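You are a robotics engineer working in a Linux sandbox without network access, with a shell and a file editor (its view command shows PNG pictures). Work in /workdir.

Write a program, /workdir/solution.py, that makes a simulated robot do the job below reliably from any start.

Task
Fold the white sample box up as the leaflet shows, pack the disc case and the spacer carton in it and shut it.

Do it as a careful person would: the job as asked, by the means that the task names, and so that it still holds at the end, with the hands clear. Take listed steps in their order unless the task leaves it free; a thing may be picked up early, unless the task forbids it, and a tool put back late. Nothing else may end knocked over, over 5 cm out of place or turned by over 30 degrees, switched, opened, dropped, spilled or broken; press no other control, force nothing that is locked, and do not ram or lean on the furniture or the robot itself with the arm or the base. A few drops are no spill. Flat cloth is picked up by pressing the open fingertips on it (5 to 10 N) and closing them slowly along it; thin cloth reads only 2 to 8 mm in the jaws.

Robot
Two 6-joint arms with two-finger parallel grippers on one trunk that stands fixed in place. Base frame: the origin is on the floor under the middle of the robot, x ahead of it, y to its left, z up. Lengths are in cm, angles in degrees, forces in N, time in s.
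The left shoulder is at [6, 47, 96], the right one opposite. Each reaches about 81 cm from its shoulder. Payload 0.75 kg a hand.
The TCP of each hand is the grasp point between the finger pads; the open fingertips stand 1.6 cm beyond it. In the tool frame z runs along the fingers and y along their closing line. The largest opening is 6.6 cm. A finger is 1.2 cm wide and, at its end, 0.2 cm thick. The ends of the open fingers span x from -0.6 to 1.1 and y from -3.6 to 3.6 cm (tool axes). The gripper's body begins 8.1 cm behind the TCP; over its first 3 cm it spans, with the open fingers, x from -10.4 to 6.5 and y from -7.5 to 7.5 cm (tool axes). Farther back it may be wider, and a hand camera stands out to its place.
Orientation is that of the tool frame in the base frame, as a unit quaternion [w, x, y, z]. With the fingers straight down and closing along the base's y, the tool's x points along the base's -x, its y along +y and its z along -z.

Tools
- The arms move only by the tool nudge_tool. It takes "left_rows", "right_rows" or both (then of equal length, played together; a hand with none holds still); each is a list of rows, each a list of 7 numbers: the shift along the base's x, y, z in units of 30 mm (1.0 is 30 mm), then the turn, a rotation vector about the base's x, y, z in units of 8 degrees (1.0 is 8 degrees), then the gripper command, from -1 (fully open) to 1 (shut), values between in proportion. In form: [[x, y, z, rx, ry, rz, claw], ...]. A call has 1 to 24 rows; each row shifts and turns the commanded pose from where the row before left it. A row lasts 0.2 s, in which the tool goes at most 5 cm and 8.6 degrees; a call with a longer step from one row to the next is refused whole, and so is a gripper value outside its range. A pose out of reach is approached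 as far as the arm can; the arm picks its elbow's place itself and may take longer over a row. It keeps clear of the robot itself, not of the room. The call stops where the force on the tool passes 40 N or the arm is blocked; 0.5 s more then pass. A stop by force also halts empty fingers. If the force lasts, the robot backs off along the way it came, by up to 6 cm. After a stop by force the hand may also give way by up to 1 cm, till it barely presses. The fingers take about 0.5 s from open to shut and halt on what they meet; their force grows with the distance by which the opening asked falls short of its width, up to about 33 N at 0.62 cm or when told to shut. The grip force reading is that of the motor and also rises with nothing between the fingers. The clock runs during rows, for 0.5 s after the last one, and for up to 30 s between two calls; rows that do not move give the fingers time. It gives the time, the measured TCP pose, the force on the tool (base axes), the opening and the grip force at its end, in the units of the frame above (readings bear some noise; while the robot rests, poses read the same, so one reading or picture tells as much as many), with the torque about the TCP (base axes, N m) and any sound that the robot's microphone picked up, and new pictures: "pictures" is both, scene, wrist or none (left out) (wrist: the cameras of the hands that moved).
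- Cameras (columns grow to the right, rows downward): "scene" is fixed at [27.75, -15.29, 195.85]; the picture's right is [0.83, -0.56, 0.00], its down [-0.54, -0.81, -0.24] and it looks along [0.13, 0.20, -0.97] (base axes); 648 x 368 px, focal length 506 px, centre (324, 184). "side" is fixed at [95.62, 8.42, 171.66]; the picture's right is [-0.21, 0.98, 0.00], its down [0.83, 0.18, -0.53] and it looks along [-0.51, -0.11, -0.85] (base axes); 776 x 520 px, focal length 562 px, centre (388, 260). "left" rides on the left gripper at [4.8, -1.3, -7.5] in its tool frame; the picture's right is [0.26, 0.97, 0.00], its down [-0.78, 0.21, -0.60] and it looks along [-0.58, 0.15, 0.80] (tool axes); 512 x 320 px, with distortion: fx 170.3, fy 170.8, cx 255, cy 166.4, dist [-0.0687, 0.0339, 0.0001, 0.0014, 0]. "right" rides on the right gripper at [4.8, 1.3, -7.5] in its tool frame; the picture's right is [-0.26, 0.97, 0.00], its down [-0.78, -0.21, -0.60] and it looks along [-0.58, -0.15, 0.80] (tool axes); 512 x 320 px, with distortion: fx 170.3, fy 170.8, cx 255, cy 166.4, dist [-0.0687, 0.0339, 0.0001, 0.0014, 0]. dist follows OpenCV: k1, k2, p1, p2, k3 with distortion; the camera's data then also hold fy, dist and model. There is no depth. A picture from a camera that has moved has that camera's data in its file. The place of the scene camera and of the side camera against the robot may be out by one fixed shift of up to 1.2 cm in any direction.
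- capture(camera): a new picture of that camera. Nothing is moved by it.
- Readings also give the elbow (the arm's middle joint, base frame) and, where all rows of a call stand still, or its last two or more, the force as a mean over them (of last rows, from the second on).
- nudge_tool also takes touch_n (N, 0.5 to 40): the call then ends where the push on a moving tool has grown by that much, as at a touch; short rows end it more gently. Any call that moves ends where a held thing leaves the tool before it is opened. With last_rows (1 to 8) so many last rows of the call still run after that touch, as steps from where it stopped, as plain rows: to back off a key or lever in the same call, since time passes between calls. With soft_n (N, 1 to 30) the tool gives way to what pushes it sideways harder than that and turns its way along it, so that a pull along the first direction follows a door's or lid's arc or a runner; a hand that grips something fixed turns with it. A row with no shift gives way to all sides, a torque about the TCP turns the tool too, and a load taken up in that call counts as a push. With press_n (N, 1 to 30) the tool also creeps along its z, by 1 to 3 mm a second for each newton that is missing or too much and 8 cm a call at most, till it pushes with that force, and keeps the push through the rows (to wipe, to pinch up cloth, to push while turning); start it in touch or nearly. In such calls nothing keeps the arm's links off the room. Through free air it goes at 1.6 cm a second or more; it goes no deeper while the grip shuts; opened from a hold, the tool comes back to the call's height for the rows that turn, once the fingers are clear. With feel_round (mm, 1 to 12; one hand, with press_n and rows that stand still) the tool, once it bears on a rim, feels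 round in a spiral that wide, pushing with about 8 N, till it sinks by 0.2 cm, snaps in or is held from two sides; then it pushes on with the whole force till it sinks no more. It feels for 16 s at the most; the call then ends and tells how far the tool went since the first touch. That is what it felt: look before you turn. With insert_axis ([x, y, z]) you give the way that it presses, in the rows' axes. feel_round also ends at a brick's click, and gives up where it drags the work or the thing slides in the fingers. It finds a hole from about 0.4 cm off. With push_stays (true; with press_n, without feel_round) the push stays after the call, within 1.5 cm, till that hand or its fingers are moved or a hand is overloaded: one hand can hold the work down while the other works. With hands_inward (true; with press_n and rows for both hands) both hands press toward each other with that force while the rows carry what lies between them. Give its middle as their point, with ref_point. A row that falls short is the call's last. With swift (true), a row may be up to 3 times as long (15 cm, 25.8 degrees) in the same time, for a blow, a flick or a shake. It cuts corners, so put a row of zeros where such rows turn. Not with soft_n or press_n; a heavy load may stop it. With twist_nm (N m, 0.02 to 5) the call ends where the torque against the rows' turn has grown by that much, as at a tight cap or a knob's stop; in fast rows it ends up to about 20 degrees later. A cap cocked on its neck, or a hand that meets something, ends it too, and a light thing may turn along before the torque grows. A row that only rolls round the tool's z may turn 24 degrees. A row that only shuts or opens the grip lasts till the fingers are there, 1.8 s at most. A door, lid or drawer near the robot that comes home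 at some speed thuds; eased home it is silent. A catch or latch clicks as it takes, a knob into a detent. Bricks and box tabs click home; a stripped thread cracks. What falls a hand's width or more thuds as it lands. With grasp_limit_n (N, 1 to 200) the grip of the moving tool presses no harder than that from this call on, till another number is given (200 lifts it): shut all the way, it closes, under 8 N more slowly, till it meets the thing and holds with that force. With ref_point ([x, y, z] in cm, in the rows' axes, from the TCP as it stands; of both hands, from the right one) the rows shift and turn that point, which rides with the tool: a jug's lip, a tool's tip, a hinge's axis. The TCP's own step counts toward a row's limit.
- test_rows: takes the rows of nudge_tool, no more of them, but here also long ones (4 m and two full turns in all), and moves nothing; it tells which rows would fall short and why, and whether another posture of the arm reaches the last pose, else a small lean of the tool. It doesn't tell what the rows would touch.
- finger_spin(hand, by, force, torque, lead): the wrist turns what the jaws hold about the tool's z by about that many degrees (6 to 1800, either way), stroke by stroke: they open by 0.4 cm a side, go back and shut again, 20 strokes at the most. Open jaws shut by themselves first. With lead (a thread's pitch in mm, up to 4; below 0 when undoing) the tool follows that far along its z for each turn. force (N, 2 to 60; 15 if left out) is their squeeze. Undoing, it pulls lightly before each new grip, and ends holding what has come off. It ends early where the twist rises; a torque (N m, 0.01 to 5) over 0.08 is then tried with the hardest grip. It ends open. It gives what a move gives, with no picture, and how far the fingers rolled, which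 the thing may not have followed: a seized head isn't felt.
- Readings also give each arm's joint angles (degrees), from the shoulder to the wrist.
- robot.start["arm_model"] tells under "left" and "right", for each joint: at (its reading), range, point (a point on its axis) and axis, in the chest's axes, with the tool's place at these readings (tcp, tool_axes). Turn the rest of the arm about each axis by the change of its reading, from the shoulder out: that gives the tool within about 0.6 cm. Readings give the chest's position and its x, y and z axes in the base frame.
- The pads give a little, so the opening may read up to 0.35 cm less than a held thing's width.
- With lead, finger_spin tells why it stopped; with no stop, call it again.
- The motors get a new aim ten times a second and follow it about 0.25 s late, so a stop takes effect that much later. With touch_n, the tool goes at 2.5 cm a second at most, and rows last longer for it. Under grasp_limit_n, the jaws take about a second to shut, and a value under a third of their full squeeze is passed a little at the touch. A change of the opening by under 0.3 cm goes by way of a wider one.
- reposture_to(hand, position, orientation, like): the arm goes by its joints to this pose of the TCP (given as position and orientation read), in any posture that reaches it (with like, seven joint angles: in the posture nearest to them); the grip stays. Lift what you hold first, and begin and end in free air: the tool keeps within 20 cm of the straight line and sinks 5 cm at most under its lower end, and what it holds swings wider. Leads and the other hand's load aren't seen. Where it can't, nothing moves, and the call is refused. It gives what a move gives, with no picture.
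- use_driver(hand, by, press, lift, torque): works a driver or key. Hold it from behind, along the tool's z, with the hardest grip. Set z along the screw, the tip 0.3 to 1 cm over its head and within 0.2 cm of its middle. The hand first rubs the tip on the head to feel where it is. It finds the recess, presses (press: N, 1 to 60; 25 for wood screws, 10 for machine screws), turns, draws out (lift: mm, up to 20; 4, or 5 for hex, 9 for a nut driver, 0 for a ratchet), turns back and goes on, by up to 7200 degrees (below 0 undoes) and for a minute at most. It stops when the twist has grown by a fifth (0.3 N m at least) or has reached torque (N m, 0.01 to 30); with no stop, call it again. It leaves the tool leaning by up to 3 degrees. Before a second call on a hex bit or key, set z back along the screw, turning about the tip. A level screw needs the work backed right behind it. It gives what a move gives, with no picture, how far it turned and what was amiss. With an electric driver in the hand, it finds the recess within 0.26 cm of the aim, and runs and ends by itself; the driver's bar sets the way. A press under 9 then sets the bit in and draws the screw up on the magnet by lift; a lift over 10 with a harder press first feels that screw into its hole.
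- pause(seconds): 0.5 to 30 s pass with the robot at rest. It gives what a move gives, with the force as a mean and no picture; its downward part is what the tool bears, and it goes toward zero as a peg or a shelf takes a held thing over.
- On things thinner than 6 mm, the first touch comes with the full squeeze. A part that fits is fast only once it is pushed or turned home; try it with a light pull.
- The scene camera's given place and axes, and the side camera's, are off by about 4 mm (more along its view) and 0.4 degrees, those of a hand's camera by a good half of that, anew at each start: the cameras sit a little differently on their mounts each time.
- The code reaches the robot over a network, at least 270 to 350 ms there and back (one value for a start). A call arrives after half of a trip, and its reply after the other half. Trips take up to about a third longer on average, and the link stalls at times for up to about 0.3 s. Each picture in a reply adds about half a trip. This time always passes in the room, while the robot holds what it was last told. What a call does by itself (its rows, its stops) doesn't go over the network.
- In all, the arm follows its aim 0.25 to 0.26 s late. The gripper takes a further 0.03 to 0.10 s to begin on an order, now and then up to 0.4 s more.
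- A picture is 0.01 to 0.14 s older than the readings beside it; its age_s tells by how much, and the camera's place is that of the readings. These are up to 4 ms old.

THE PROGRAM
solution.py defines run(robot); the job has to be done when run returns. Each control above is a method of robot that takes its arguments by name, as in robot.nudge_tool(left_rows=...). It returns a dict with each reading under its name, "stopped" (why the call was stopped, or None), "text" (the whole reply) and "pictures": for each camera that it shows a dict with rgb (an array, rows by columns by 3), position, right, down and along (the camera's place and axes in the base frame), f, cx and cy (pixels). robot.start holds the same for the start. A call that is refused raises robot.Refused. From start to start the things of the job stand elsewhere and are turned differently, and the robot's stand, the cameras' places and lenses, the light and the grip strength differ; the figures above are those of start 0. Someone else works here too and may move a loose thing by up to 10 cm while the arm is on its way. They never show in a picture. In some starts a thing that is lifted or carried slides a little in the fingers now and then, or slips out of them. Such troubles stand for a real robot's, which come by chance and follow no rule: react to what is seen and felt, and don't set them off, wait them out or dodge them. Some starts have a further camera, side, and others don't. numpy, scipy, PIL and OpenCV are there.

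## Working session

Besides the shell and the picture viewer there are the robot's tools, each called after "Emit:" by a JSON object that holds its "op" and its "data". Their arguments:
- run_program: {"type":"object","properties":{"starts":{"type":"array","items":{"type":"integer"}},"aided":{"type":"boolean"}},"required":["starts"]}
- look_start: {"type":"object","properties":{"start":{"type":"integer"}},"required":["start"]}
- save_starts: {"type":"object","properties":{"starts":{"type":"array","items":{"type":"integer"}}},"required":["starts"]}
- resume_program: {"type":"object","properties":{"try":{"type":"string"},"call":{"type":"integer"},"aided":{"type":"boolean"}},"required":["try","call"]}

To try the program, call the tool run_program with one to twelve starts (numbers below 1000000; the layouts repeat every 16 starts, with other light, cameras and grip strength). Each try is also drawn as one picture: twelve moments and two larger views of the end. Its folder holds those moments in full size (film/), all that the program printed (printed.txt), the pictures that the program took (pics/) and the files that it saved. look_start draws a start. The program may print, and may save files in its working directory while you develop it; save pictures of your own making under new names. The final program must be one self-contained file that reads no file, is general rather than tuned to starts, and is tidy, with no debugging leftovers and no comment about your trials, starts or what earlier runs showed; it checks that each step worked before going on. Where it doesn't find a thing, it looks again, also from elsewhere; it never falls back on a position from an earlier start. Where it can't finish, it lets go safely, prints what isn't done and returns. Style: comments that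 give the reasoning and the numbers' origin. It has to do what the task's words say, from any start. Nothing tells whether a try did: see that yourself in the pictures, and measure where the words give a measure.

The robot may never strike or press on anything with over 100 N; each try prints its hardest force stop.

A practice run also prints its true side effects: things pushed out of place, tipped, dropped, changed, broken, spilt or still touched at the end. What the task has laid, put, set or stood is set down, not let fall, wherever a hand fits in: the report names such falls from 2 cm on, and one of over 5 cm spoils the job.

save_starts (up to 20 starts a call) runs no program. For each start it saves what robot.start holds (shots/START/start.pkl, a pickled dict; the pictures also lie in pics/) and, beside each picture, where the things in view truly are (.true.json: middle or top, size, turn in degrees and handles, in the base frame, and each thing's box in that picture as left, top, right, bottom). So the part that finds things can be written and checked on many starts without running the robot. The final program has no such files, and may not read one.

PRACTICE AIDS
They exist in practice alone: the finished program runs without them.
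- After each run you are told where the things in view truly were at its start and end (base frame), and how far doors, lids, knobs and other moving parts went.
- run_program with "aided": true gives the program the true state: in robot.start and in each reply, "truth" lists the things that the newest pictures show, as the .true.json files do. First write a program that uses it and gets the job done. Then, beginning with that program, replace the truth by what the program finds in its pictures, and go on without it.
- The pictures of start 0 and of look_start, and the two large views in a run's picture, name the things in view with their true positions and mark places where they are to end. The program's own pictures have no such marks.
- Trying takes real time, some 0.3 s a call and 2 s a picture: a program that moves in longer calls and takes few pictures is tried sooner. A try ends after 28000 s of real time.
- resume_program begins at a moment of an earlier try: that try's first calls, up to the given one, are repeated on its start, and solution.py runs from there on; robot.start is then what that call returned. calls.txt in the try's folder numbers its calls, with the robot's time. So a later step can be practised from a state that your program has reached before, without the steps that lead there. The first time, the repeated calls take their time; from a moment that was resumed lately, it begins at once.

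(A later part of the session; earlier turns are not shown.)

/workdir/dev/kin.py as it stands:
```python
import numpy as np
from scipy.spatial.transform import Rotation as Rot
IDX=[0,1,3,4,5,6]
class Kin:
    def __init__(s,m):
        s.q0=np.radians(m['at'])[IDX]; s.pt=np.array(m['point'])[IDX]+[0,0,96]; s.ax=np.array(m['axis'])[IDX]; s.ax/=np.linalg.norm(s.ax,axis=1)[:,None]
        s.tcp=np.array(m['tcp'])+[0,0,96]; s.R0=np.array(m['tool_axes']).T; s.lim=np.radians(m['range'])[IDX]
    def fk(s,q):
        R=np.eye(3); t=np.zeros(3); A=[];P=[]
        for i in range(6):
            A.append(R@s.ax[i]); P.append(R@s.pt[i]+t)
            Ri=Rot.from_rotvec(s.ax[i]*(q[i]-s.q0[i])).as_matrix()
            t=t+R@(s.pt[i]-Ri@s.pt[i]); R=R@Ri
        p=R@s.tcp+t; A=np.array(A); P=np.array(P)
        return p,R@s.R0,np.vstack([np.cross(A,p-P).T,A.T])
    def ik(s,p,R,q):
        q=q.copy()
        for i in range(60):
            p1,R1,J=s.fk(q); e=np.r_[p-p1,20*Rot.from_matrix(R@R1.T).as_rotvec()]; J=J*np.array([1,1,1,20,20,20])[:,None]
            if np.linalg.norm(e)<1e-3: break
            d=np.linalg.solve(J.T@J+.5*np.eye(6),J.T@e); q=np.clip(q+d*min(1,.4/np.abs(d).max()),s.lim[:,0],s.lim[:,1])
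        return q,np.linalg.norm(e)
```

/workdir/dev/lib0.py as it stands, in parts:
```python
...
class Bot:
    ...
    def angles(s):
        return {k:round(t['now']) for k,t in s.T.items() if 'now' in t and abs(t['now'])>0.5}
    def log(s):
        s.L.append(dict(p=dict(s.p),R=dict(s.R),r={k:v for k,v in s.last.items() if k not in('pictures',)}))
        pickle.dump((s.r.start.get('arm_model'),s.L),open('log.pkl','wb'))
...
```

View /workdir/dev/a.png

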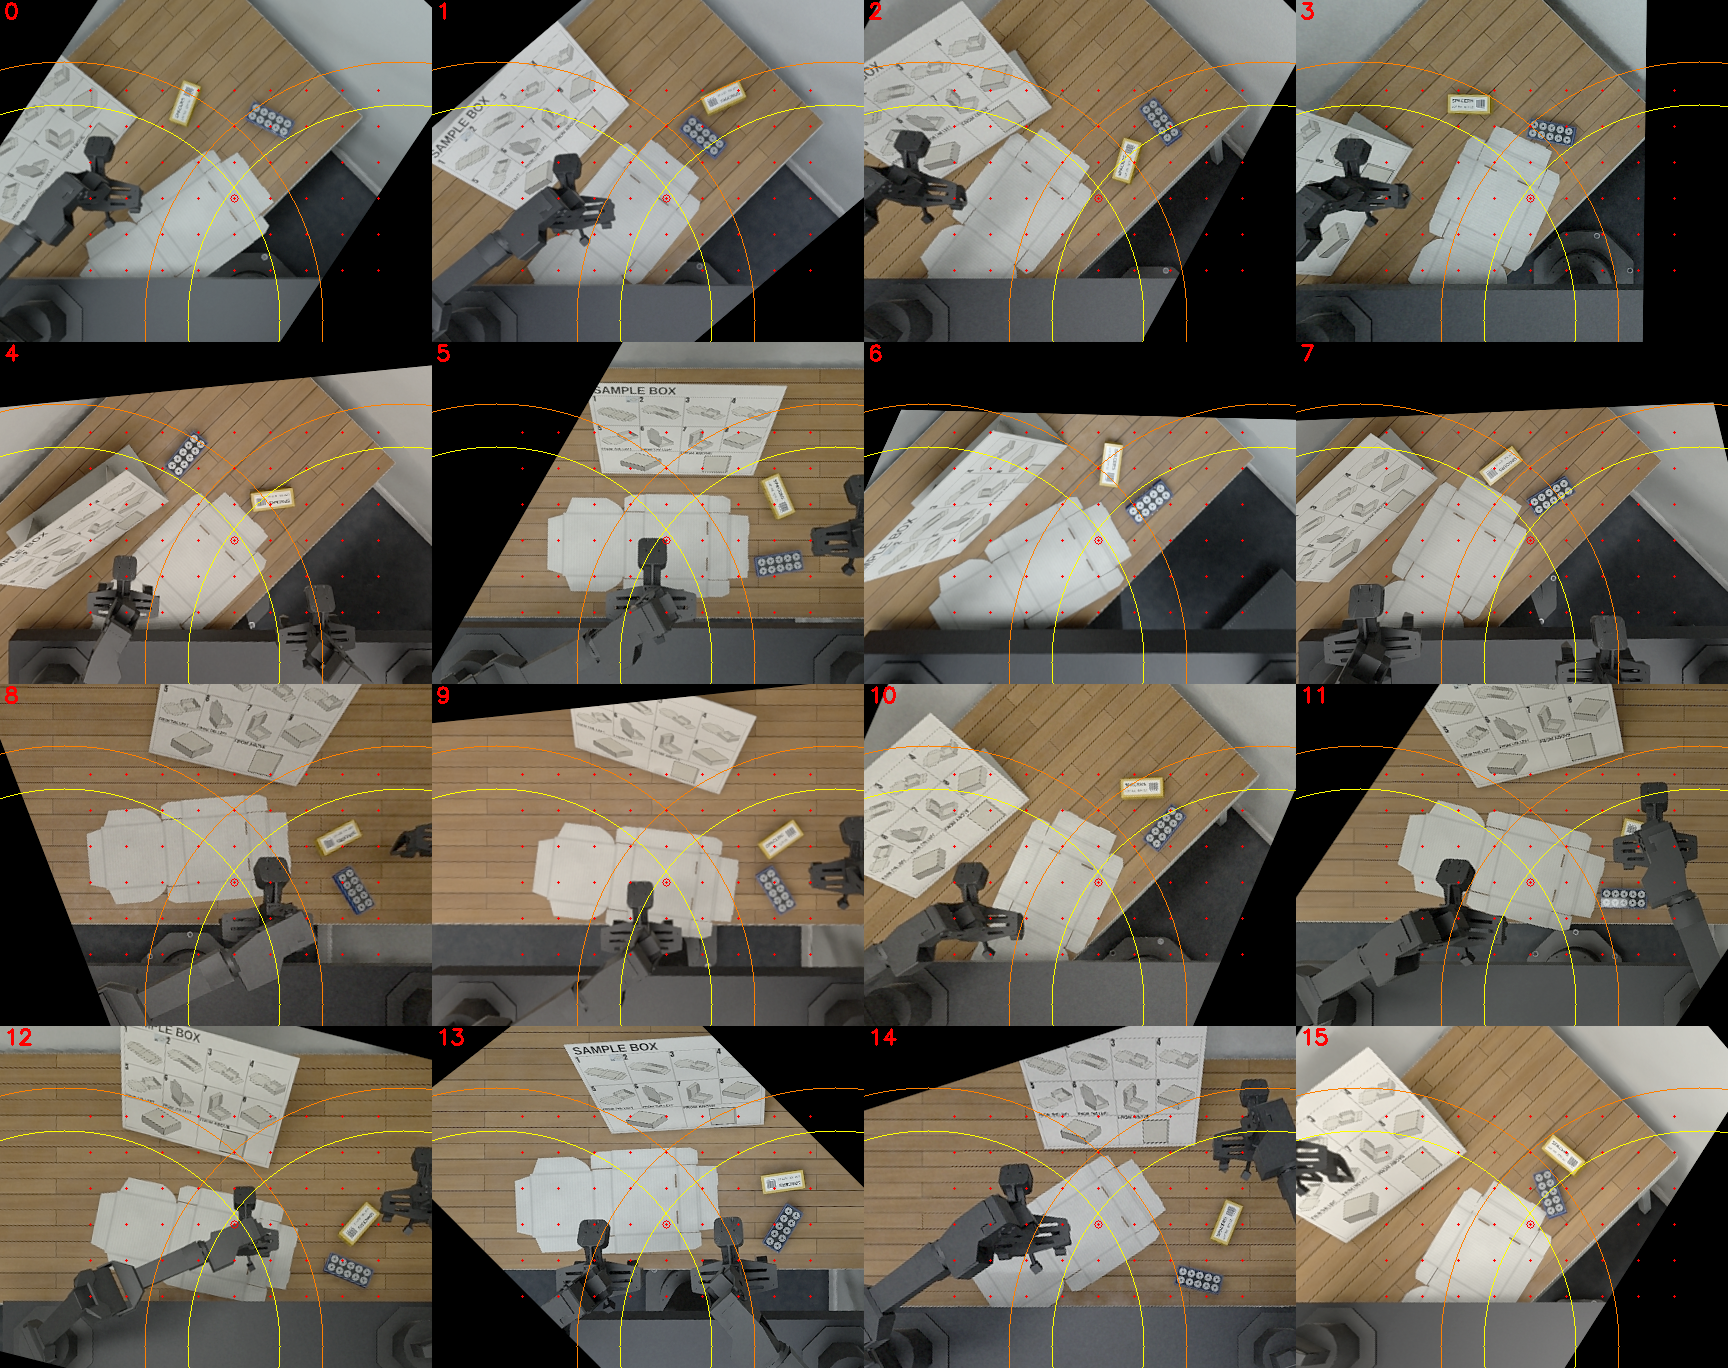

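```bash
cd /workdir; cat dev/fit4.py; python dev/fit4.py 2>&1 | tail -70; cat runs/008_start13/pics/010_left.json 2>/dev/null || ls runs/008_start13/pics | head
```

```text
import sys,pickle,glob; sys.path.insert(0,'/workdir/dev')
from kin import *; from lib0 import *
am,L=pickle.load(open(glob.glob('runs/008*')[0]+'/log.pkl','rb'))
for h in('right',):
    K=Kin(am[h]); pq=None
    for l in L[1:]:
        r=l['r']; q=np.radians(r[h+'_joint angles'])[IDX]; p,R,J=K.fk(q)
        pm=np.array(r[h+'_position']); Rm=q2R(r[h+'_orientation'])
        dq=np.linalg.solve(J,np.r_[l['p'][h]-pm,np.radians(rv(l['R'][h]@Rm.T))])
        if pq is not None and np.abs(q-pq).max()>.005: print(np.degrees(q).round(),np.degrees(dq),np.sign(q-pq),l['p'][h]-pm,[x for x in r['text'].split('\n') if not x.startswith(('left','right_','chest','t:','right joints'))])
        pq=q
[ 33.  20. 118.  64.  29. -46.] [ 0.1  -1.66  0.36  1.2  -0.39 -0.9 ] [ 1. -1.  1.  1. -1. -1.] [0.22 0.22 1.22] []
[ 32.  22. 111.  48.  34. -30.] [ 0.03 -0.1  -1.08 -0.63  0.36  0.42] [-1.  1. -1. -1.  1.  1.] [0.46 0.32 0.55] []
[ 31.  23. 111.  55.  39. -38.] [-0.12 -1.6   0.11  0.3   0.24 -0.05] [-1.  1.  1.  1.  1. -1.] [0.21 0.12 1.25] []
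[ 33.  20. 107.  32.  27. -93.] [ 0.34 -1.74 -0.52 -0.13 -0.59  0.11] [ 1. -1. -1. -1. -1. -1.] [0.52 0.55 1.84] []
[ 36.  21.  98.  18.  32. -79.] [ 0.2  -0.13 -1.16 -0.62  0.1   0.53] [ 1.  1. -1. -1.  1.  1.] [0.44 0.42 0.79] []
[ 33.  23. 102.  25.  28. -91.] [-0.25 -0.27  0.09  0.68 -0.56 -0.59] [-1.  1.  1.  1. -1. -1.] [ 0.27 -0.05  0.3 ] []
[  33.   17.  114.   41.   24. -107.] [-0.11 -1.73  0.17  0.83 -0.35 -0.7 ] [-1. -1.  1.  1. -1. -1.] [0.33 0.13 1.4 ] []
[ 34.  17. 110.  38.  28. -92.] [ 0.4  -1.31 -0.93 -0.47 -0.02  0.82] [ 1. -1. -1. -1.  1.  1.] [0.42 0.6  1.61] []
[ 35.  22. 103.  22.  27. -87.] [ 0.24 -0.08 -0.94 -0.37 -0.24  0.29] [ 1.  1. -1. -1. -1.  1.] [0.43 0.46 0.65] []
[52. 28. 97. 19. 41. 28.] [-0.14 -0.35 -0.39  0.77 -0.24 -0.4 ] [ 1.  1. -1. -1.  1.  1.] [0.26 0.37 0.57] []
[51. 28. 97. 19. 44. 28.] [-0.22 -1.83 -0.14 -0.18  0.12  0.19] [-1. -1.  0.  1.  1.  1.] [0.45 0.22 1.59] []
[50. 32. 91. 20. 44. 24.] [-0.12 -0.17 -1.03  0.18 -0.31 -0.21] [-1.  1. -1.  1.  0. -1.] [0.58 0.55 0.72] []
[53. 28. 99. 20. 41. 29.] [ 0.16 -1.87  0.19 -0.12 -0.44  0.4 ] [ 1. -1.  1.  1. -1.  1.] [0.21 0.39 1.49] []
[52. 30. 97. 22. 40. 30.] [-0.09 -0.2  -0.65  0.12 -0.78  0.09] [-1.  1. -1.  1. -1.  1.] [0.55 0.5  0.57] []
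[54. 27. 97. 21. 37. 26.] [-0.01 -1.65 -0.1   0.28 -0.41 -0.86] [ 1. -1.  1. -1. -1. -1.] [0.3  0.43 1.56] []
[ 22.  28.  94.  37.  51. -70.] [ 0.29  0.1  -1.53 -0.14  0.35  0.37] [-1.  1. -1.  1.  1. -1.] [0.53 0.5  0.69] []
[ 22.  34.  85.  32.  57. -66.] [ 0.15  0.09 -1.68 -0.29  0.71  0.72] [ 0.  1. -1. -1.  1.  1.] [0.55 0.35 0.73] []
[ 25.  28.  98.  40.  44. -70.] [ 0.07 -1.79  0.03  0.7  -0.46 -0.22] [ 1. -1.  1.  1. -1. -1.] [0.42 0.32 1.61] []
[ 22.  27. 100.  35.  45. -75.] [-0.02 -1.81 -0.18 -0.23  0.14  0.09] [-1. -1.  1. -1.  1. -1.] [0.41 0.12 1.55] []
[ 20.  27.  96.  38.  49. -71.] [ 0.05 -1.31 -1.17  0.1   0.36  0.73] [-1.  0. -1.  1.  1.  1.] [0.71 0.38 1.71] []
[ 24.  30.  90.  37.  52. -64.] [ 0.18 -0.29 -0.92 -0.04  0.16  0.22] [ 1.  1. -1. -1.  1.  1.] [0.38 0.35 0.73] []
[ 40.  28.  94.  21.  34. -23.] [ 0.01 -1.99 -0.23 -0.97 -0.5   0.95] [ 1. -1.  1. -1. -1.  1.] [0.6  0.21 2.  ] []
[ 38.  30.  87.  28.  38. -30.] [-0.16 -0.17 -1.25  0.26  0.29 -0.1 ] [-1.  1. -1.  1.  1. -1.] [0.54 0.34 0.94] []
[ 38.  27.  90.  15.  38. -17.] [-0.12 -1.83 -0.18  0.06  0.17  0.02] [-1. -1.  1. -1.  1.  1.] [0.27 0.11 1.83] []
[ 39.  27.  91.  14.  36. -17.] [ 0.09 -0.64 -0.45 -0.02 -0.15 -0.18] [ 1. -1.  1. -1. -1. -1.] [0.25 0.29 0.91] []
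[ 39.  21. 104.  25.  26. -26.] [-0.27 -1.97  0.29  1.15 -0.55 -1.07] [-1. -1.  1.  1. -1. -1.] [0.35 0.08 1.72] []
[ 38.  23.  98.  22.  36. -29.] [-0.3  -0.15 -1.22  0.08  0.45 -0.38] [-1.  1. -1. -1.  1. -1.] [0.61 0.21 0.81] []
[25. 24. 96. 27. 48.  4.] [-0.41 -0.99 -0.86  0.33  0.46 -0.15] [-1.  1. -1.  1.  1.  1.] [0.59 0.03 1.31] []
[ 28.  18. 102.  24.  43.   8.] [ 0.05 -1.88  0.1  -0.31 -0.4   0.2 ] [ 1. -1.  1. -1. -1.  1.] [0.26 0.06 1.5 ] []
[23. 26. 93. 26. 52. -0.] [-0.13 -0.38 -0.91  0.09  0.47 -0.21] [-1.  1. -1.  1.  1. -1.] [0.43 0.13 0.79] []
[26. 24. 96. 27. 50.  2.] [ 0.08 -1.89  0.05 -0.18 -0.24  0.36] [ 1. -1.  1.  1. -1.  1.] [0.26 0.13 1.54] []
[25. 25. 96. 29. 50. -2.] [-0.13 -0.28 -0.2   0.09  0.29 -0.17] [-1.  1.  1.  1. -1. -1.] [ 0.11 -0.01  0.34] []
[25. 22. 98. 26. 46.  2.] [-0.   -2.14  0.07 -0.3  -0.21  0.51] [ 0. -1.  1. -1. -1.  1.] [0.32 0.04 1.75] []
[ 31.  20. 100.  12.  40.   8.] [-0.03 -2.07  0.24 -0.19 -0.3   0.18] [ 1. -1.  1. -1. -1.  1.] [0.24 0.05 1.64] []
[ 32.  21. 100.  15.  38.  10.] [ 0.05 -0.47  0.12  0.41 -0.45 -0.13] [ 1.  1.  1.  1. -1.  1.] [0.08 0.16 0.41] []
[33. 22. 91.  8. 51. 11.] [ 0.13 -0.52 -0.88  0.02  0.56 -0.18] [ 1.  1. -1. -1.  1.  1.] [0.19 0.29 0.91] []
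[ 32.  15. 103.   9.  41.   8.] [-0.28 -1.76  0.02  0.16 -0.2  -0.31] [-1. -1.  1.  1. -1. -1.] [ 0.3  -0.05  1.46] []
[ 32.  17. 104.  13.  39.   7.] [ 0.05 -0.46  0.23  0.58 -0.51 -0.37] [ 0.  1.  1.  1. -1. -1.] [0.01 0.17 0.33] []
[ 32.  18. 100.  16.  40.   5.] [ 0.03 -0.31 -0.9   0.39  0.12 -0.58] [ 1.  1. -1.  1.  1. -1.] [0.37 0.37 0.81] []
[ 41.  33.  87.  40.  50. -14.] [-0.18 -0.3  -0.98  0.25  0.54 -0.19] [ 1.  1. -1.  1.  1. -1.] [0.38 0.28 0.85] []
[ 42.  33.  88.  44.  48. -20.] [ 0.14 -2.15  0.02  0.23 -0.18 -0.3 ] [ 1. -1.  1.  1. -1. -1.] [0.2  0.38 2.01] []
[ 38.  33.  92.  50.  48. -21.] [ 0.1  -1.03  0.01  0.14  0.16  0.14] [-1.  1.  1.  1.  1. -1.] [0.02 0.2  0.95] []
[ 44.  35.  86.  34.  47. -13.] [ 0.01 -0.3  -1.01 -0.36  0.08  0.17] [ 1.  1. -1. -1. -1.  1.] [0.46 0.37 0.77] []
[ 41.  32.  87.  38.  53. -10.] [-0.09 -1.87 -0.16  0.49  0.44  0.14] [-1. -1.  1.  1.  1.  1.] [0.17 0.26 1.84] []
[ 41.  36.  84.  37.  55. -13.] [ 0.15 -0.34 -0.94  0.25  0.37 -0.37] [ 1.  1. -1. -1.  1. -1.] [0.2  0.49 0.83] []
[ 36.  16. 112.  38.  29. -88.] [-0.11 -1.71  0.05  0.36 -0.43 -0.23] [-1. -1.  1.  1. -1. -1.] [0.37 0.13 1.42] []
[  35.   10.  120.   46.   27. -101.] [-0.02 -1.9   0.23  0.19 -0.29  0.21] [-1. -1.  1.  1. -1. -1.] [0.19 0.06 1.35] []
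[ 36.  17. 111.  28.  28. -78.] [ 0.31 -0.51 -0.52 -0.14 -0.03  0.34] [ 1.  1. -1. -1.  1.  1.] [0.17 0.41 0.71] []
[ 37.  17. 108.  29.  33. -81.] [ 0.3  -0.81 -0.91 -0.53  0.42  0.68] [ 1.  1. -1.  1.  1. -1.] [0.25 0.46 1.1 ] []
[ 37.  15. 109.  32.  37. -83.] [ 0.11 -1.78 -0.15 -0.12  0.44  0.16] [ 1. -1.  1.  1.  1. -1.] [0.04 0.19 1.46] []
[ 37.  20. 108.  38.  30. -82.] [-0.1  -0.48 -0.43  0.78 -0.51 -0.39] [-1.  1. -1.  1. -1.  1.] [0.48 0.27 0.76] []
[ 39.  38.  75.  32.  47. -29.] [ 0.08 -0.34 -1.16  0.15  0.43  0.06] [ 1.  1. -1. -1.  1.  1.] [0.27 0.44 1.05] []
[ 40.  46.  63.  30.  56. -25.] [ 0.02 -0.46 -0.73  0.13  0.22 -0.  ] [ 1.  1. -1. -1.  1.  1.] [0.23 0.3  0.93] []
[ 41.  41.  76.  38.  43. -26.] [ 0.29 -2.23  0.17  0.24 -0.6   0.09] [ 1. -1.  1.  1. -1. -1.] [0.21 0.51 2.27] []
[ 39.  33.  82.  38.  45. -36.] [-0.09 -1.93 -0.31 -0.02  0.47 -0.15] [-1. -1.  1. -1.  1. -1.] [0.23 0.16 2.05] []
[ 38.  38.  81.  42.  45. -36.] [-0.26 -0.24 -0.8   0.74 -0.27 -0.6 ] [-1.  1. -1.  1. -1. -1.] [0.61 0.26 0.83] []
[ 42.  41.  70.  28.  49. -24.] [ 0.15 -0.45 -0.72 -0.39 -0.19  0.35] [ 1.  1. -1. -1.  1.  1.] [0.3  0.33 0.88] []
[ 47.  53.  40.   6.  78. -54.] [ 0.07 -0.46 -0.88 -0.16  0.16 -0.2 ] [ 1.  1. -1. -1.  1. -1.] [0.2  0.25 0.99] []
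[ 47.  67.  14.   6.  90. -56.] [ -0.35  36.79 -74.28   0.46  36.39   2.41] [-1.  1. -1.  1.  1. -1.] [1.05 0.8  0.23] ['right hand out of reach, approached as far as the arm can: row 3 (row 3: joint 2 at its end (1 is at the shoulder); short by 1.4 cm and 1.0 degrees)']
[ 46.  42.  57.   8.  69. -52.] [-0.39  0.91 -4.22  0.64  1.11 -1.14] [-1. -1.  1.  1. -1.  1.] [1.05 0.83 1.52] []
[ 48.  61.  17.   3.  94. -50.] [  0.36  36.96 -74.34  -0.72  37.46   0.73] [ 1.  1. -1. -1.  1.  1.] [1.19 1.45 0.32] ['right hand out of reach, approached as far as the arm can: row 3 (row 3: the arm is stretched; short by 0.6 cm and 1.0 degrees)']
[ 51.  48.  52.   1.  72. -52.] [  0.22   3.69 -10.15  -0.72   5.16  -1.19] [ 1. -1.  1. -1. -1. -1.] [1.26 1.56 1.7 ] []
[ 46.  48.  47.   6.  79. -55.] [  0.25   5.86 -12.83  -0.47   6.49  -0.93] [-1. -1. -1.  1.  1. -1.] [1.32 1.57 0.96] []
[ 45.  14. 117.  42.  34. -92.] [ 0.32  1.45 -4.14 -2.93  0.97  2.12] [-1. -1.  1.  1. -1. -1.] [1.31 1.3  0.74] []
[ 48.  15. 112.  30.  33. -78.] [ 0.49  3.39 -5.67 -3.29  1.62  1.92] [ 1.  1. -1. -1. -1.  1.] [1.49 1.78 0.05] []
[ 46.   8. 123.  39.  33. -91.] [ 0.53  2.04 -4.15 -3.34  0.86  2.28] [-1. -1.  1.  1.  1. -1.] [1.24 1.33 0.38] []
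[ 44.  17. 113.  46.  35. -92.] [ 0.45  3.13 -5.58 -3.65  1.46  2.71] [-1.  1. -1.  1.  1. -1.] [1.48 1.62 0.07] []
[ 49.  13. 119.  36.  29. -80.] [ 0.54  2.03 -4.39 -3.95  1.03  2.82] [ 1. -1.  1. -1. -1.  1.] [1.22 1.49 0.43] []
[ 45.  11. 123.  39.  29. -88.] [ 0.41  2.26 -4.45 -3.34  1.34  2.16] [-1. -1.  1.  1.  1. -1.] [1.27 1.41 0.32] []
[ 22.  -9. 116.  -1.  73.  23.] [ 0.43  2.99 -3.48  1.04  0.21 -0.8 ] [-1. -1. -1. -1.  1.  1.] [1.43 1.19 0.19] []
{"position": [37.88, 23.81, 90.19], "right": [0.4808, 0.8169, -0.3187], "down": [0.7756, -0.2267, 0.5891], "along": [0.409, -0.5304, -0.7425], "f": 170.3, "cx": 255.0, "cy": 166.4, "fy": 170.8, "dist": [-0.0687, 0.0339, 0.0001, 0.0014, 0], "model": "radial", "age_s": 0.028}
```

```bash
mkdir -p /workdir/src; cd /workdir; cat > src/a_base.py <<'E'
"""Folds the white sample box, packs the disc case and the spacer carton, and shuts the lid.

Units are cm, N and degrees, except for joint angles and filter states (radians).
"""
import cv2
import numpy as np
from scipy.ndimage import map_coordinates
from scipy.spatial.transform import Rotation

EX, EY, EZ = np.eye(3)
HANDS = ("left", "right")


class Failed(Exception):
    """A step that could not be done; its text is printed at the end."""


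def vec(*values):
    return np.array(values, float)


def unit(v):
    v = np.asarray(v, float)
    return v / np.linalg.norm(v)


def turn(rotvec):
    """Rotation matrix of a rotation vector in radians."""
    return cv2.Rodrigues(np.asarray(rotvec, float))[0]


def rot(axis, degrees):
    return turn(unit(axis) * np.radians(degrees))


def rotvec(matrix):
    return Rotation.from_matrix(matrix).as_rotvec()


def cross(a, b):
    """Like np.cross for arrays of 3-vectors, but several times faster on small ones."""
    return a[..., [1, 2, 0]] * b[..., [2, 0, 1]] - a[..., [2, 0, 1]] * b[..., [1, 2, 0]]


def frame(z, y):
    """Tool axes with the fingers along z and their closing line as near to y as may be."""
    z = unit(z)
    y = unit(np.asarray(y, float) - z * np.dot(y, z))
    return np.array([cross(y, z), y, z]).T


def wrap(degrees):
    return (degrees + 180) % 360 - 180

E
cat > src/b_arm.py <<'E'

# ---------------------------------------------------------------- the arms

JOINTS = [0, 1, 3, 4, 5, 6]     # the third of the seven readings belongs to no joint
TIP = 1.6                       # the fingertips stand this far beyond the TCP
OPEN = 6.6
# Joint stiffness in N cm per radian, measured as motor torque over (aim - reading).
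STIFFNESS = vec(8600, 26500, 22700, 2000, 10000, 1000)


class Arm:
    """Kinematics of one arm, and the aim that its motors were last given.

    A pose is that of the point midway between the fingertips.
    """

    def __init__(self, name, start):
        model = start["arm_model"][name]
        chest = np.array(start["chest position"], float)
        self.name = name
        self.home = np.radians(model["at"])[JOINTS]
        self.points = np.array(model["point"])[JOINTS] + chest
        self.axes = np.array([unit(a) for a in np.array(model["axis"])[JOINTS]])
        u, _, vt = np.linalg.svd(np.array(model["tool_axes"]).T)
        self.tool = u @ vt
        self.tip = np.array(model["tcp"]) + chest + TIP * self.tool[:, 2]
        self.limits = np.radians(model["range"])[JOINTS]
        self.error = np.zeros(6)     # true joint angles minus read ones, as the cameras tell
        self.trim = np.zeros(6)      # what the feed-forward has been seen to miss
        self.heading = np.zeros(6)   # per joint, -1..1: the side on which friction was last met
        self.opening = OPEN          # as asked
        self.load = np.zeros(3)      # force that the hand is asked to exert
        self.read(start)
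        self.goal = self.q.copy()    # joint readings that the arm is meant to have
        self.aim = None              # unknown until the first absolute move

    def links(self, q):
        """Pose, and the direction of and a point on each joint's axis."""
        R, t = np.eye(3), np.zeros(3)
        axes, points = np.empty((6, 3)), np.empty((6, 3))
        for i in range(6):
            axes[i], points[i] = R @ self.axes[i], R @ self.points[i] + t
            R = R @ turn(self.axes[i] * (q[i] - self.home[i]))
            t = points[i] - R @ self.points[i]
        return R @ self.tip + t, R @ self.tool, axes, points

    def fk(self, q):
        p, R, axes, points = self.links(q)
        return p, R, np.vstack([cross(axes, p - points).T, axes.T])

    def ik(self, p, R, q):
        """Joint angles near q for a pose, and the miss in cm (a radian counts as 20 cm)."""
        weight = vec(1, 1, 1, 20, 20, 20)
        for _ in range(40):
            p1, R1, J = self.fk(q)
            miss = np.r_[p - p1, rotvec(R @ R1.T)] * weight
            if np.linalg.norm(miss) < 2e-3:
                break
            J = J * weight[:, None]
            step = np.linalg.solve(J.T @ J + 0.3 * np.eye(6), J.T @ miss)
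            q = np.clip(q + step * min(1, 0.5 / np.abs(step).max()), *self.limits.T)
        return q, np.linalg.norm(miss)

    def read(self, reply):
        """The joint readings are rounded to 0.1 degree (1 mm); the pose readings are finer."""
        w, x, y, z = reply[self.name + "_orientation"]
        R = Rotation.from_quat([x, y, z, w]).as_matrix()
        p = np.array(reply[self.name + "_position"]) + TIP * R[:, 2]
        q = np.radians(reply[self.name + "_joint angles"])[JOINTS]
        p1, R1, J = self.fk(q)
        weight = vec(1, 1, 1, 10, 10, 10)
        J = J * weight[:, None]
        self.q = q + np.linalg.solve(J.T @ J + np.eye(6), J.T @ (np.r_[p - p1, rotvec(R @ R1.T)] * weight))
        self.gap = reply[self.name + "_opening"]
        self.force = np.array(reply[self.name + "_force"], float)

    def pose(self):
        """Where the fingertips truly are, as far as is known."""
        return self.fk(self.q + self.error)[:2]

    def target(self):
        return self.fk(self.goal + self.error)[:2]

    def slack(self, q):
        """Sag and friction of each joint, as the angle by which the aim has to lead.

        Fitted to free moves; the shoulder's share grows with the lever of the hand's weight.
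        """
        p, R, axes, points = self.links(q)
        lever = cross(axes[1], p - 13.6 * R[:, 2] - points[1])[2] / 50
        sag = vec(0, 0.47 + 1.73 * lever, -0.35, 0, 0, 0)
        friction = vec(0.12, 0.17 + 0.76 * abs(lever), 0.5, 0.25, 0.3, 0.25)
        return np.radians(sag), np.radians(friction)

    def aim_for(self, q, load):
        sag, friction = self.slack(q)
        push = self.fk(q)[2][:3].T @ load / STIFFNESS
        return self.fk(q + sag + friction * self.heading + push + self.trim)[:2]

    def rows_to(self, q, opening, load):
        """Rows (mostly one) that lead the aim to where the arm comes to rest at readings q."""
        self.heading = np.clip(self.heading + (q - self.goal) / np.radians(0.08), -1, 1)
        self.goal, self.opening, self.load = q, opening, load
        (p0, R0), (p1, R1) = self.aim, self.aim_for(q, load)
        self.aim = p1, R1
        shift = (p1 - TIP * R1[:, 2]) - (p0 - TIP * R0[:, 2])
        spin = np.degrees(rotvec(R1 @ R0.T))
        n = int(max(np.linalg.norm(shift) / 4.9, np.linalg.norm(spin) / 8.5)) + 1
        claw = float(np.clip(1 - 2 * opening / OPEN, -1, 1))
        return [[*map(float, shift / 3 / n), *map(float, spin / 8 / n), claw]] * n

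E
cat > src/c_box.py <<'E'

# ---------------------------------------------------------------- the box

CARD = 0.3      # thickness of the board; every hinge lies in its middle
TABLE = 74.0


def make_panels():
    """The blank lying flat: name -> (parent, point on the hinge, outward direction, outline).

    The box frame has its origin on the table under the floor's middle, y toward the lid and x
    toward the right side. The sizes were measured in close pictures of the blank.
    """
    def both(half):
        return half + [(-x, y) for x, y in half[::-1]]

    panels = {
        "floor": (None, (0, 0), (0, 0), both([(9.15, -9.15), (9.15, 9.15)])),
        "front": ("floor", (0, -9.15), (0, -1), both([(9.15, -14.24), (9.15, -9.15)])),
        "top": ("front", (0, -14.24), (0, -1), both([(8.65, -14.93), (8.65, -14.24)])),
        "inner": ("top", (0, -14.93), (0, -1), both([(3.2, -19.73), (3.2, -20.02), (6.85, -20.02), (6.85, -19.73),
                                                     (8.65, -19.73), (8.65, -14.93)])),
        "back": ("floor", (0, 9.15), (0, 1), both([(9.15, 9.15), (9.15, 14.27)])),
        "lid": ("back", (0, 14.27), (0, 1), both([(8.7, 14.27), (8.7, 31.6)])),
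        "tuck": ("lid", (0, 31.6), (0, 1), both([(8.3, 31.6), (7.1, 35.9)])),
    }
    for name, s in (("right", 1), ("left", -1)):
        def mirrored(outline, t=1):
            return [(s * x, t * y) for x, y in outline][::s * t]

        ear = [(9.45, 8.8), (14.0, 8.8), (14.0, 13.2), (13.0, 14.63), (9.45, 14.63)]
        panels[name + " side"] = ("floor", (s * 9.15, 0), (s, 0),
                                  mirrored([(9.15, -8.8), (14.2, -8.8), (14.2, 8.8), (9.15, 8.8)]))
        panels[name + " front ear"] = (name + " side", (s * 11.7, -8.8), (0, -1), mirrored(ear, -1))
        panels[name + " back ear"] = (name + " side", (s * 11.7, 8.8), (0, 1), mirrored(ear))
        panels[name + " wing"] = ("lid", (s * 8.7, 23), (s, 0), mirrored(
            [(8.7, 14.7), (10.5, 15.6), (12.0, 17.3), (12.9, 19.3), (12.9, 29.4), (8.7, 31.0)]))
    return {name: (parent, vec(*hinge, CARD / 2), vec(*out, 0), np.array(outline, float))
            for name, (parent, hinge, out, outline) in panels.items()}


PANELS = make_panels()
NAMES = list(PANELS)
HINGES = NAMES[1:]


def fold(angles):
    """For each panel, the rotation and shift from flat coordinates to the box frame."""
    placed = {"floor": (np.eye(3), np.zeros(3))}
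    for name in HINGES:
        parent, hinge, out, _ = PANELS[name]
        R0, t0 = placed[parent]
        R = R0 @ rot(cross(out, EZ), angles.get(name, 0))
        placed[name] = R, R0 @ hinge + t0 - R @ hinge
    return placed


def chain(name):
    """The hinges between a panel and the floor."""
    return [] if name == "floor" else [name] + chain(PANELS[name][0])


def make_edges(spacing=0.45):
    """Points along the cut edges: panel index, place on the flat blank, outward normal."""
    rows = []
    for index, (name, (_, _, _, outline)) in enumerate(PANELS.items()):
        joints = [PANELS[n] for n in HINGES if n == name or PANELS[n][0] == name]
        for a, b in zip(outline, np.roll(outline, -1, 0)):
            length = np.linalg.norm(b - a)
            along = (b - a) / length
            creased = any(max(abs((e - hinge[:2]) @ out[:2]) for e in (a, b)) < 0.02 for _, hinge, out, _ in joints)
            if length > 1.2 and not creased:
                n = int(length / spacing)
                rows += [(index, *(a + (b - a) * (k + 0.5) / n), CARD / 2, along[1], -along[0], 0) for k in range(n)]
    rows = np.array(rows)
    return rows[:, 0].astype(int), rows[:, 1:4], rows[:, 4:7]


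EDGE_PANEL, EDGE_POINT, EDGE_NORMAL = make_edges()


def inside(outline, xy):
    """Which of the points lie in the polygon."""
    a, b = outline, np.roll(outline, -1, 0)
    x, y = xy[:, :1], xy[:, 1:2]
    spans = (a[:, 1] > y) != (b[:, 1] > y)
    at = a[:, 0] + (y - a[:, 1]) * (b[:, 0] - a[:, 0]) / (b[:, 1] - a[:, 1] + 1e-12)
    return (spans & (x < at)).sum(1) % 2 == 1


def first_hit(placed, eye, points):
    """For rays from eye through points: the nearest panel met (-1: none) and how far along."""
    hit, reach = np.full(len(points), -1), np.full(len(points), np.inf)
    for index, name in enumerate(NAMES):
        R, t = placed[name]
        e, d = (eye - t) @ R, (points - eye) @ R
        outline = PANELS[name][3]
        for face in (0, CARD):
            s = (face - e[2]) / (d[:, 2] + 1e-12)
            xy = e[:2] + s[:, None] * d[:, :2]
            near = np.flatnonzero((s > 0) & (s < reach) & (xy > outline.min(0)).all(1) & (xy < outline.max(0)).all(1))
            near = near[inside(outline, xy[near])]
            hit[near], reach[near] = index, s[near]
    return hit, reach

E
python - <<'E'
exec(open('/workdir/src/a_base.py').read()+open('/workdir/src/b_arm.py').read()+open('/workdir/src/c_box.py').read())
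for n,(p,h,o,ol) in PANELS.items():
    a=0.5*np.sum(ol[:,0]*np.roll(ol[:,1],-1)-ol[:,1]*np.roll(ol[:,0],-1)); print(n,round(a,1),(EDGE_PANEL==NAMES.index(n)).sum())
P=fold({n:90 for n in HINGES})
for n in NAMES:
    R,t=P[n]; ol=PANELS[n][3]; X=np.c_[ol,0*ol[:,0]+.15]@R.T+t; print(n,X.min(0).round(2),X.max(0).round(2))
E
```

```text
floor 334.9 0
front 93.1 22
top 11.9 0
inner 85.2 58
back 93.7 22
lid 301.5 0
tuck 66.2 49
right side 88.9 39
right front ear 25.8 31
right back ear 25.8 31
right wing 58.4 44
left side 88.9 39
left front ear 25.8 31
left back ear 25.8 31
left wing 58.4 44
floor [-9.15 -9.15  0.15] [9.15 9.15 0.15]
front [-9.15 -9.15  0.15] [ 9.15 -9.15  5.24]
top [-8.65 -9.15  5.24] [ 8.65 -8.46  5.24]
inner [-8.65 -8.46  0.15] [ 8.65 -8.46  5.24]
back [-9.15  9.15  0.15] [9.15 9.15 5.27]
lid [-8.7  -8.18  5.27] [8.7  9.15 5.27]
tuck [-8.3  -8.18  0.97] [ 8.3  -8.18  5.27]
right side [ 9.15 -8.8   0.15] [9.15 8.8  5.2 ]
right front ear [ 3.32 -8.8   0.45] [ 9.15 -8.8   5.  ]
right back ear [3.32 8.8  0.45] [9.15 8.8  5.  ]
right wing [ 8.7  -7.58  1.07] [8.7  8.72 5.27]
left side [-9.15 -8.8   0.15] [-9.15  8.8   5.2 ]
left front ear [-9.15 -8.8   0.45] [-3.32 -8.8   5.  ]
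left back ear [-9.15  8.8   0.45] [-3.32  8.8   5.  ]
left wing [-8.7  -7.58  1.07] [-8.7   8.72  5.27]
```

```bash
cd /workdir; cat > src/d_vision.py <<'E'

# ---------------------------------------------------------------- seeing

class View:
    """One picture with its camera's data; R and p are the camera's axes and place."""

    def __init__(self, name, picture):
        self.name = name
        self.rgb = np.asarray(picture["rgb"], np.float32)
        self.given = np.array([picture[k] for k in ("right", "down", "along")], float).T, vec(*picture["position"])
        self.R, self.p = self.given
        self.focal = vec(picture["f"], picture.get("fy", picture["f"]))
        self.centre = vec(picture["cx"], picture["cy"])
        self.dist = picture.get("dist") or [0] * 5
        # Blue sets white board off best against brown wood. The robot is nearly black.
        blue = cv2.GaussianBlur(self.rgb[..., 2], (0, 0), 0.7)
        self.white = np.percentile(blue, 95)
        self.shade = np.log(blue + 0.1 * self.white)
        dark = cv2.GaussianBlur(self.rgb.max(2), (0, 0), 1) < 0.36 * self.white
        self.dark = cv2.dilate(dark.astype(np.uint8), np.ones((5, 5)))

    def pixels(self, points):
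        local = (points - self.p) @ self.R
        x, y = (np.clip(local[..., i] / np.maximum(local[..., 2], 0.1), -3, 3) for i in (0, 1))
        k1, k2, p1, p2, k3 = self.dist
        r2 = x * x + y * y
        s = 1 + r2 * (k1 + r2 * (k2 + r2 * k3))
        bent = x * s + 2 * p1 * x * y + p2 * (r2 + 2 * x * x), y * s + p1 * (r2 + 2 * y * y) + 2 * p2 * x * y
        return np.stack(bent, -1) * self.focal + self.centre

    def shows(self, uv, margin=3):
        return (uv > margin).all(-1) & (uv < vec(*self.rgb.shape[1::-1]) - 1 - margin).all(-1)

    def sample(self, image, uv, order=1):
        return map_coordinates(image, [uv[..., 1], uv[..., 0]], order=order, mode="nearest")


class Tracker:
    """A Kalman filter over the box, its hinges, the arms' joint errors and the cameras' mounts.

    It is fed with the distances between the edges of the modelled box and those in a picture.
    """

    STEP = 0.5      # px between the samples across an edge

    def __init__(self, arms):
        self.arms = arms
        degree = np.radians(1)
        self.play = vec(0.15, 0.15, 0.2, 0.5, 0.5, 0.6) * degree
        spreads = {"box": vec(1, 1, 0.3, 3 * degree), "hinges": np.full(len(HINGES), 0.2 * degree)}
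        for hand in HANDS:
            spreads[hand + " zero"] = vec(1.5, 1, 1.5, 3.5, 3, 3) * degree
            spreads[hand + " play"] = self.play
            spreads[hand] = np.r_[[0.02] * 3, [0.2 * degree] * 3]
        for camera in ("scene", "side"):
            spreads[camera] = np.r_[[0.7] * 3, [0.3 * degree] * 3]
        ends = np.cumsum([len(s) for s in spreads.values()])
        self.at = {name: slice(end - len(s), end) for (name, s), end in zip(spreads.items(), ends)}
        self.P = np.diag(np.concatenate(list(spreads.values())) ** 2)
        self.x = np.zeros(len(self.P))
        self.x[2] = TABLE
        self.seen_at = {hand: arms[hand].q.copy() for hand in HANDS}
        self.rng = np.random.default_rng(0)

    # -- what is believed

    def box(self):
        """Axes and origin of the box frame."""
        return turn(EZ * self.x[3]), self.x[:3].copy()

    def angles(self):
        return dict(zip(HINGES, np.degrees(self.x[self.at["hinges"]])))

    def index(self, hinge):
        return self.at["hinges"].start + HINGES.index(hinge)

    def placed(self, angles=None):
        """For each panel, the rotation and shift from flat coordinates to the base frame."""
        B, c = self.box()
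        return {name: (B @ R, B @ t + c) for name, (R, t) in fold({**self.angles(), **(angles or {})}).items()}

    def expect(self, hinge, angle, spread):
        i = self.index(hinge)
        self.P[i, :] = self.P[:, i] = 0
        self.x[i], self.P[i, i] = np.radians(angle), np.radians(spread) ** 2

    def disturb(self, shift, spin):
        """The box may have slid by about this much."""
        self.P[[0, 1, 3], [0, 1, 3]] += vec(shift, shift, np.radians(spin)) ** 2

    def age(self, hand, least=0.0):
        """The play in the joints is taken up anew as an arm moves or is loaded."""
        q, part = self.arms[hand].q, self.at[hand + " play"]
        keep = np.exp(-np.degrees(np.linalg.norm(q - self.seen_at[hand])) / 60 - least)
        self.seen_at[hand] = q.copy()
        self.x[part] *= keep
        self.P[part, :] *= keep
        self.P[:, part] *= keep
        self.P[part, part] += np.diag(self.play ** 2 * (1 - keep ** 2))
        self.publish()

    def publish(self):
        for hand in HANDS:
            self.arms[hand].error = self.x[self.at[hand + " zero"]] + self.x[self.at[hand + " play"]]

    # -- measuring

    def aim(self, view):
        """Puts the view's camera where it is believed to be.

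        Returns the twists (turn, shift at the origin) by which each state moves the camera.
        """
        twists = np.zeros((len(self.x), 6))
        R, p = view.given
        if view.name in HANDS:
            arm = self.arms[view.name]
            p0, R0 = arm.links(arm.q)[:2]
            p1, R1, axes, points = arm.links(arm.q + arm.error)
            R, p = R1 @ R0.T @ R, p1 + R1 @ R0.T @ (p - p0)
            for part in (" zero", " play"):
                twists[self.at[view.name + part]] = np.hstack([axes, cross(points, axes)])
        mount = self.x[self.at[view.name]]
        view.R, view.p = R @ turn(mount[3:]), p + R @ mount[:3]
        twists[self.at[view.name]] = np.block([[np.zeros((3, 3)), R.T], [R.T, cross(view.p, R.T)]])
        return twists

    def outline(self, view, placed):
        """The visible silhouette points: place, pixel, outward normal in the picture, panel, and
        whether the table (not another panel) lies behind them."""
        R = np.array([placed[n][0] for n in NAMES])[EDGE_PANEL]
        X = np.einsum("nij,nj->ni", R, EDGE_POINT) + np.array([placed[n][1] for n in NAMES])[EDGE_PANEL]
        out, up = np.einsum("nij,nj->ni", R, EDGE_NORMAL), R[:, :, 2]
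        along, ray = cross(up, out), X - view.p
        across = cross(along, ray)
        across /= np.linalg.norm(across, axis=1)[:, None]
        across *= np.sign((across * out).sum(1))[:, None]
        X = X + up * (CARD / 2 * np.sign((across * up).sum(1)))[:, None]
        uv = view.pixels(X)
        tangent = view.pixels(X + 0.05 * along) - uv
        normal = tangent[:, ::-1] * [1, -1] / (np.linalg.norm(tangent, axis=1)[:, None] + 1e-9)
        normal *= np.sign(((view.pixels(X + 0.05 * across) - uv) * normal).sum(1))[:, None]
        keep = np.flatnonzero(view.shows(uv) & (ray @ view.R[:, 2] > 2))
        distance = np.linalg.norm(ray[keep], axis=1)
        beside = X[keep] + across[keep] * (2.5 * distance / view.focal[0])[:, None]
        reach = first_hit(placed, view.p, beside)[1]
        behind = (reach - 1) * distance
        free = behind > 0.6
        keep = keep[free]
        return X[keep], uv[keep], normal[keep], EDGE_PANEL[keep], np.isinf(behind[free])

    def gradients(self, view, twists, placed, X, uv, normal, panel):
        """How far each state moves each point across its edge, in px."""
        g = np.stack([((view.pixels(X + 0.01 * e) - uv) * normal).sum(1) / 0.01 for e in np.eye(3)], 1)
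        lever = np.hstack([cross(X, g), g])
        J = -lever @ twists.T
        J[:, :3] += g
        J[:, 3] += lever @ np.r_[EZ, cross(self.x[:3], EZ)]
        for name in HINGES:
            _, hinge, out, _ = PANELS[name]
            R, t = placed[name]
            axis = R @ cross(out, EZ)
            moved = np.isin(panel, [i for i, other in enumerate(NAMES) if name in chain(other)])
            J[:, self.index(name)] = moved * (lever @ np.r_[axis, cross(R @ hinge + t, axis)])
        return J

    def profiles(self, view, uv, normal, on_table, radius):
        """Edge strength (0..1) across each point, out to radius px on either side."""
        offsets = np.arange(-radius, radius + 0.1, self.STEP)
        grid = uv[:, None] + normal[:, None] * offsets[:, None]
        slope = -np.gradient(view.sample(view.shade, grid), self.STEP, axis=1)
        # Against wood the board is brighter by half or more; against board only shading differs.
        strength = np.where(on_table[:, None], np.maximum(slope, 0) / 0.12, np.abs(slope) / 0.04)
        strength[(view.sample(view.dark, grid, 0) > 0) | ~view.shows(grid, 1)] = 0
        return offsets, strength

    def search(self, J, offsets, strength, root, prior):
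        """The shift of the state, within its uncertainty, that lays most points on edges."""
        U, size, Vt = np.linalg.svd(J @ root, full_matrices=False)
        n = max(1, min(8, int((size > 0.5 * len(J) ** 0.5).sum())))
        moves, best = U[:, :n] * size[:n], np.zeros(n)
        rows = np.arange(len(J))
        for scale in (1.3, 0.6, 0.3, 0.15):
            blur = max(1.0, 0.22 * scale * size[0] / len(J) ** 0.5) / self.STEP
            field = cv2.dilate(np.minimum(strength, 1), np.ones((1, int(blur) | 1)))
            field = cv2.GaussianBlur(field, (2 * int(2 * blur) + 1, 1), blur)
            tries = best + scale * self.rng.standard_normal((1200, n))
            tries[0] = best
            at = np.rint((tries @ moves.T - offsets[0]) / self.STEP).astype(int).clip(0, len(offsets) - 1)
            score = field[rows, at].sum(1) - 0.3 * ((tries + Vt[:n] @ prior) ** 2).sum(1)
            best = tries[score.argmax()]
        return Vt[:n].T @ best

    def update(self, view):
        """Fits the model to a picture. Returns the share of the expected edge points that were
        found, and their number; a fit that finds too few changes nothing."""
        if view.name in HANDS:
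            self.age(view.name, 0.15)
        start = self.x.copy()
        values, vectors = np.linalg.eigh(self.P)
        root = vectors * np.sqrt(np.maximum(values, 0))
        z = np.zeros(len(start))        # the change of the state, in standard deviations
        for radius in (None, None, 6, 4, 3, 2.5):
            twists, placed = self.aim(view), self.placed()
            X, uv, normal, panel, on_table = self.outline(view, placed)
            if len(X) < 15:
                found = np.zeros(0, bool)
                break
            J = self.gradients(view, twists, placed, X, uv, normal, panel)
            A = J @ root
            if radius is None:
                spread = np.linalg.norm(A, axis=1).mean()
                if spread > 1.2:
                    offsets, strength = self.profiles(view, uv, normal, on_table, int(min(70, 4 * spread + 4)))
                    z = z + self.search(J, offsets, strength, root, z)
            else:
                offsets, strength = self.profiles(view, uv, normal, on_table, radius)
                rows = np.arange(len(X))
                peak = (strength * np.exp(-0.5 * (offsets / radius) ** 2)).argmax(1).clip(1, len(offsets) - 2)
                for _ in range(2):
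                    peak = (peak - 1 + strength[rows[:, None], peak[:, None] + [-1, 0, 1]].argmax(1)).clip(1, len(offsets) - 2)
                a, b, c = (strength[rows, peak + k] for k in (-1, 0, 1))
                found = (b > 0.35) & (b >= a) & (b >= c) & (a > 0) & (c > 0)
                miss = offsets[peak] + self.STEP * 0.5 * (a - c) / np.minimum(a - 2 * b + c, -1e-9) * found
                step = np.zeros(len(z))
                for _ in range(5):
                    # Neighbouring points share their errors, so each counts as 1 px uncertain.
                    weight = found * np.minimum(b, 1) / (1 + ((miss - A @ step) / (radius / 4)) ** 2)
                    H = A.T @ (A * weight[:, None]) + np.eye(len(z))
                    step = np.linalg.solve(H, A.T @ (weight * miss) - z)
                z = z + step
                found &= np.abs(miss - A @ step) < 1.2
            self.x = start + root @ z
            self.publish()
        clear = view.sample(view.dark, uv, 0) == 0
        share = found.sum() / max(1, clear.sum())
        self.last = uv, found, z
        if found.sum() < 20 or share < 0.45:
            self.x = start
            self.publish()
            self.aim(view)
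            return 0.0, int(found.sum())
        self.P = root @ np.linalg.solve(H, root.T)
        self.aim(view)
        return share, int(found.sum())

E
cat > dev/t1.py <<'E'
import sys,glob,json,pickle,time
exec(''.join(open(f).read() for f in sorted(glob.glob('/workdir/src/[a-d]_*.py'))))
np.set_printoptions(precision=2,suppress=True,linewidth=200)
def load(f):
    P=json.load(open(f[:-4]+'.json')); P['rgb']=cv2.imread(f)[...,::-1].copy(); return P
am,L=pickle.load(open(glob.glob('runs/008*')[0]+'/log.pkl','rb'))
st=pickle.load(open('shots/13/start.pkl','rb'))
arms={h:Arm(h,st) for h in HANDS}; T=Tracker(arms); T.x[:4]=[47.1,4.7,74,np.radians(3)]
for c in ('scene','side'):
    if c in st['pictures']: print(c,T.update(View(c,st['pictures'][c])),T.x[:4],T.x[T.at[c]])
mount={}
for h in HANDS:
    v=View(h,st['pictures'][h]); p,R=arms[h].fk(arms[h].q)[:2]; mount[h]=R.T@v.R,R.T@(v.p-p); print(mount[h])
for f in sorted(glob.glob('runs/008*/pics/*t.png'))[2:]:
    h='left' if 'left' in f else 'right'; v=View(h,load(f)); a=arms[h]
    R=v.R@mount[h][0].T; p=v.p-R@mount[h][1]
    best=min(L,key=lambda l:np.linalg.norm(np.array(l['r'][h+'_position'])-(p-1.6*R[:,2])))
    a.read(best['r']); T.age(h); p0,R0=a.pose(); t=time.time(); r=T.update(v); p1,R1=a.pose()
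    print(f[-13:],'%.2f %d'%r,'d',p1-p0,np.degrees(rotvec(R1@R0.T)),'zero',np.degrees(T.x[T.at[h+' zero']]),'play',np.degrees(T.x[T.at[h+' play']]),'%.2f'%(time.time()-t))
print(T.x[:4],T.angles(),T.x[T.at['left']],T.x[T.at['right']])
E
python dev/t1.py
```

```text
scene (np.float64(1.0), 312) [46.94  5.33 74.17  0.05] [-0.16  0.43  0.84  0.    0.   -0.  ]
side (np.float64(0.9054726368159204), 182) [47.06  5.23 74.08  0.05] [-0.18 -0.34 -0.44  0.    0.   -0.  ]Traceback (most recent call last):
  File "/workdir/dev/t1.py", line 13, in <module>
    v=View(h,st['pictures'][h]); p,R=arms[h].fk(arms[h].q)[:2]; mount[h]=R.T@v.R,R.T@(v.p-p); print(mount[h])
  File "<string>", line 284, in __init__
ValueError: The truth value of an array with more than one element is ambiguous. Use a.any() or a.all()
```

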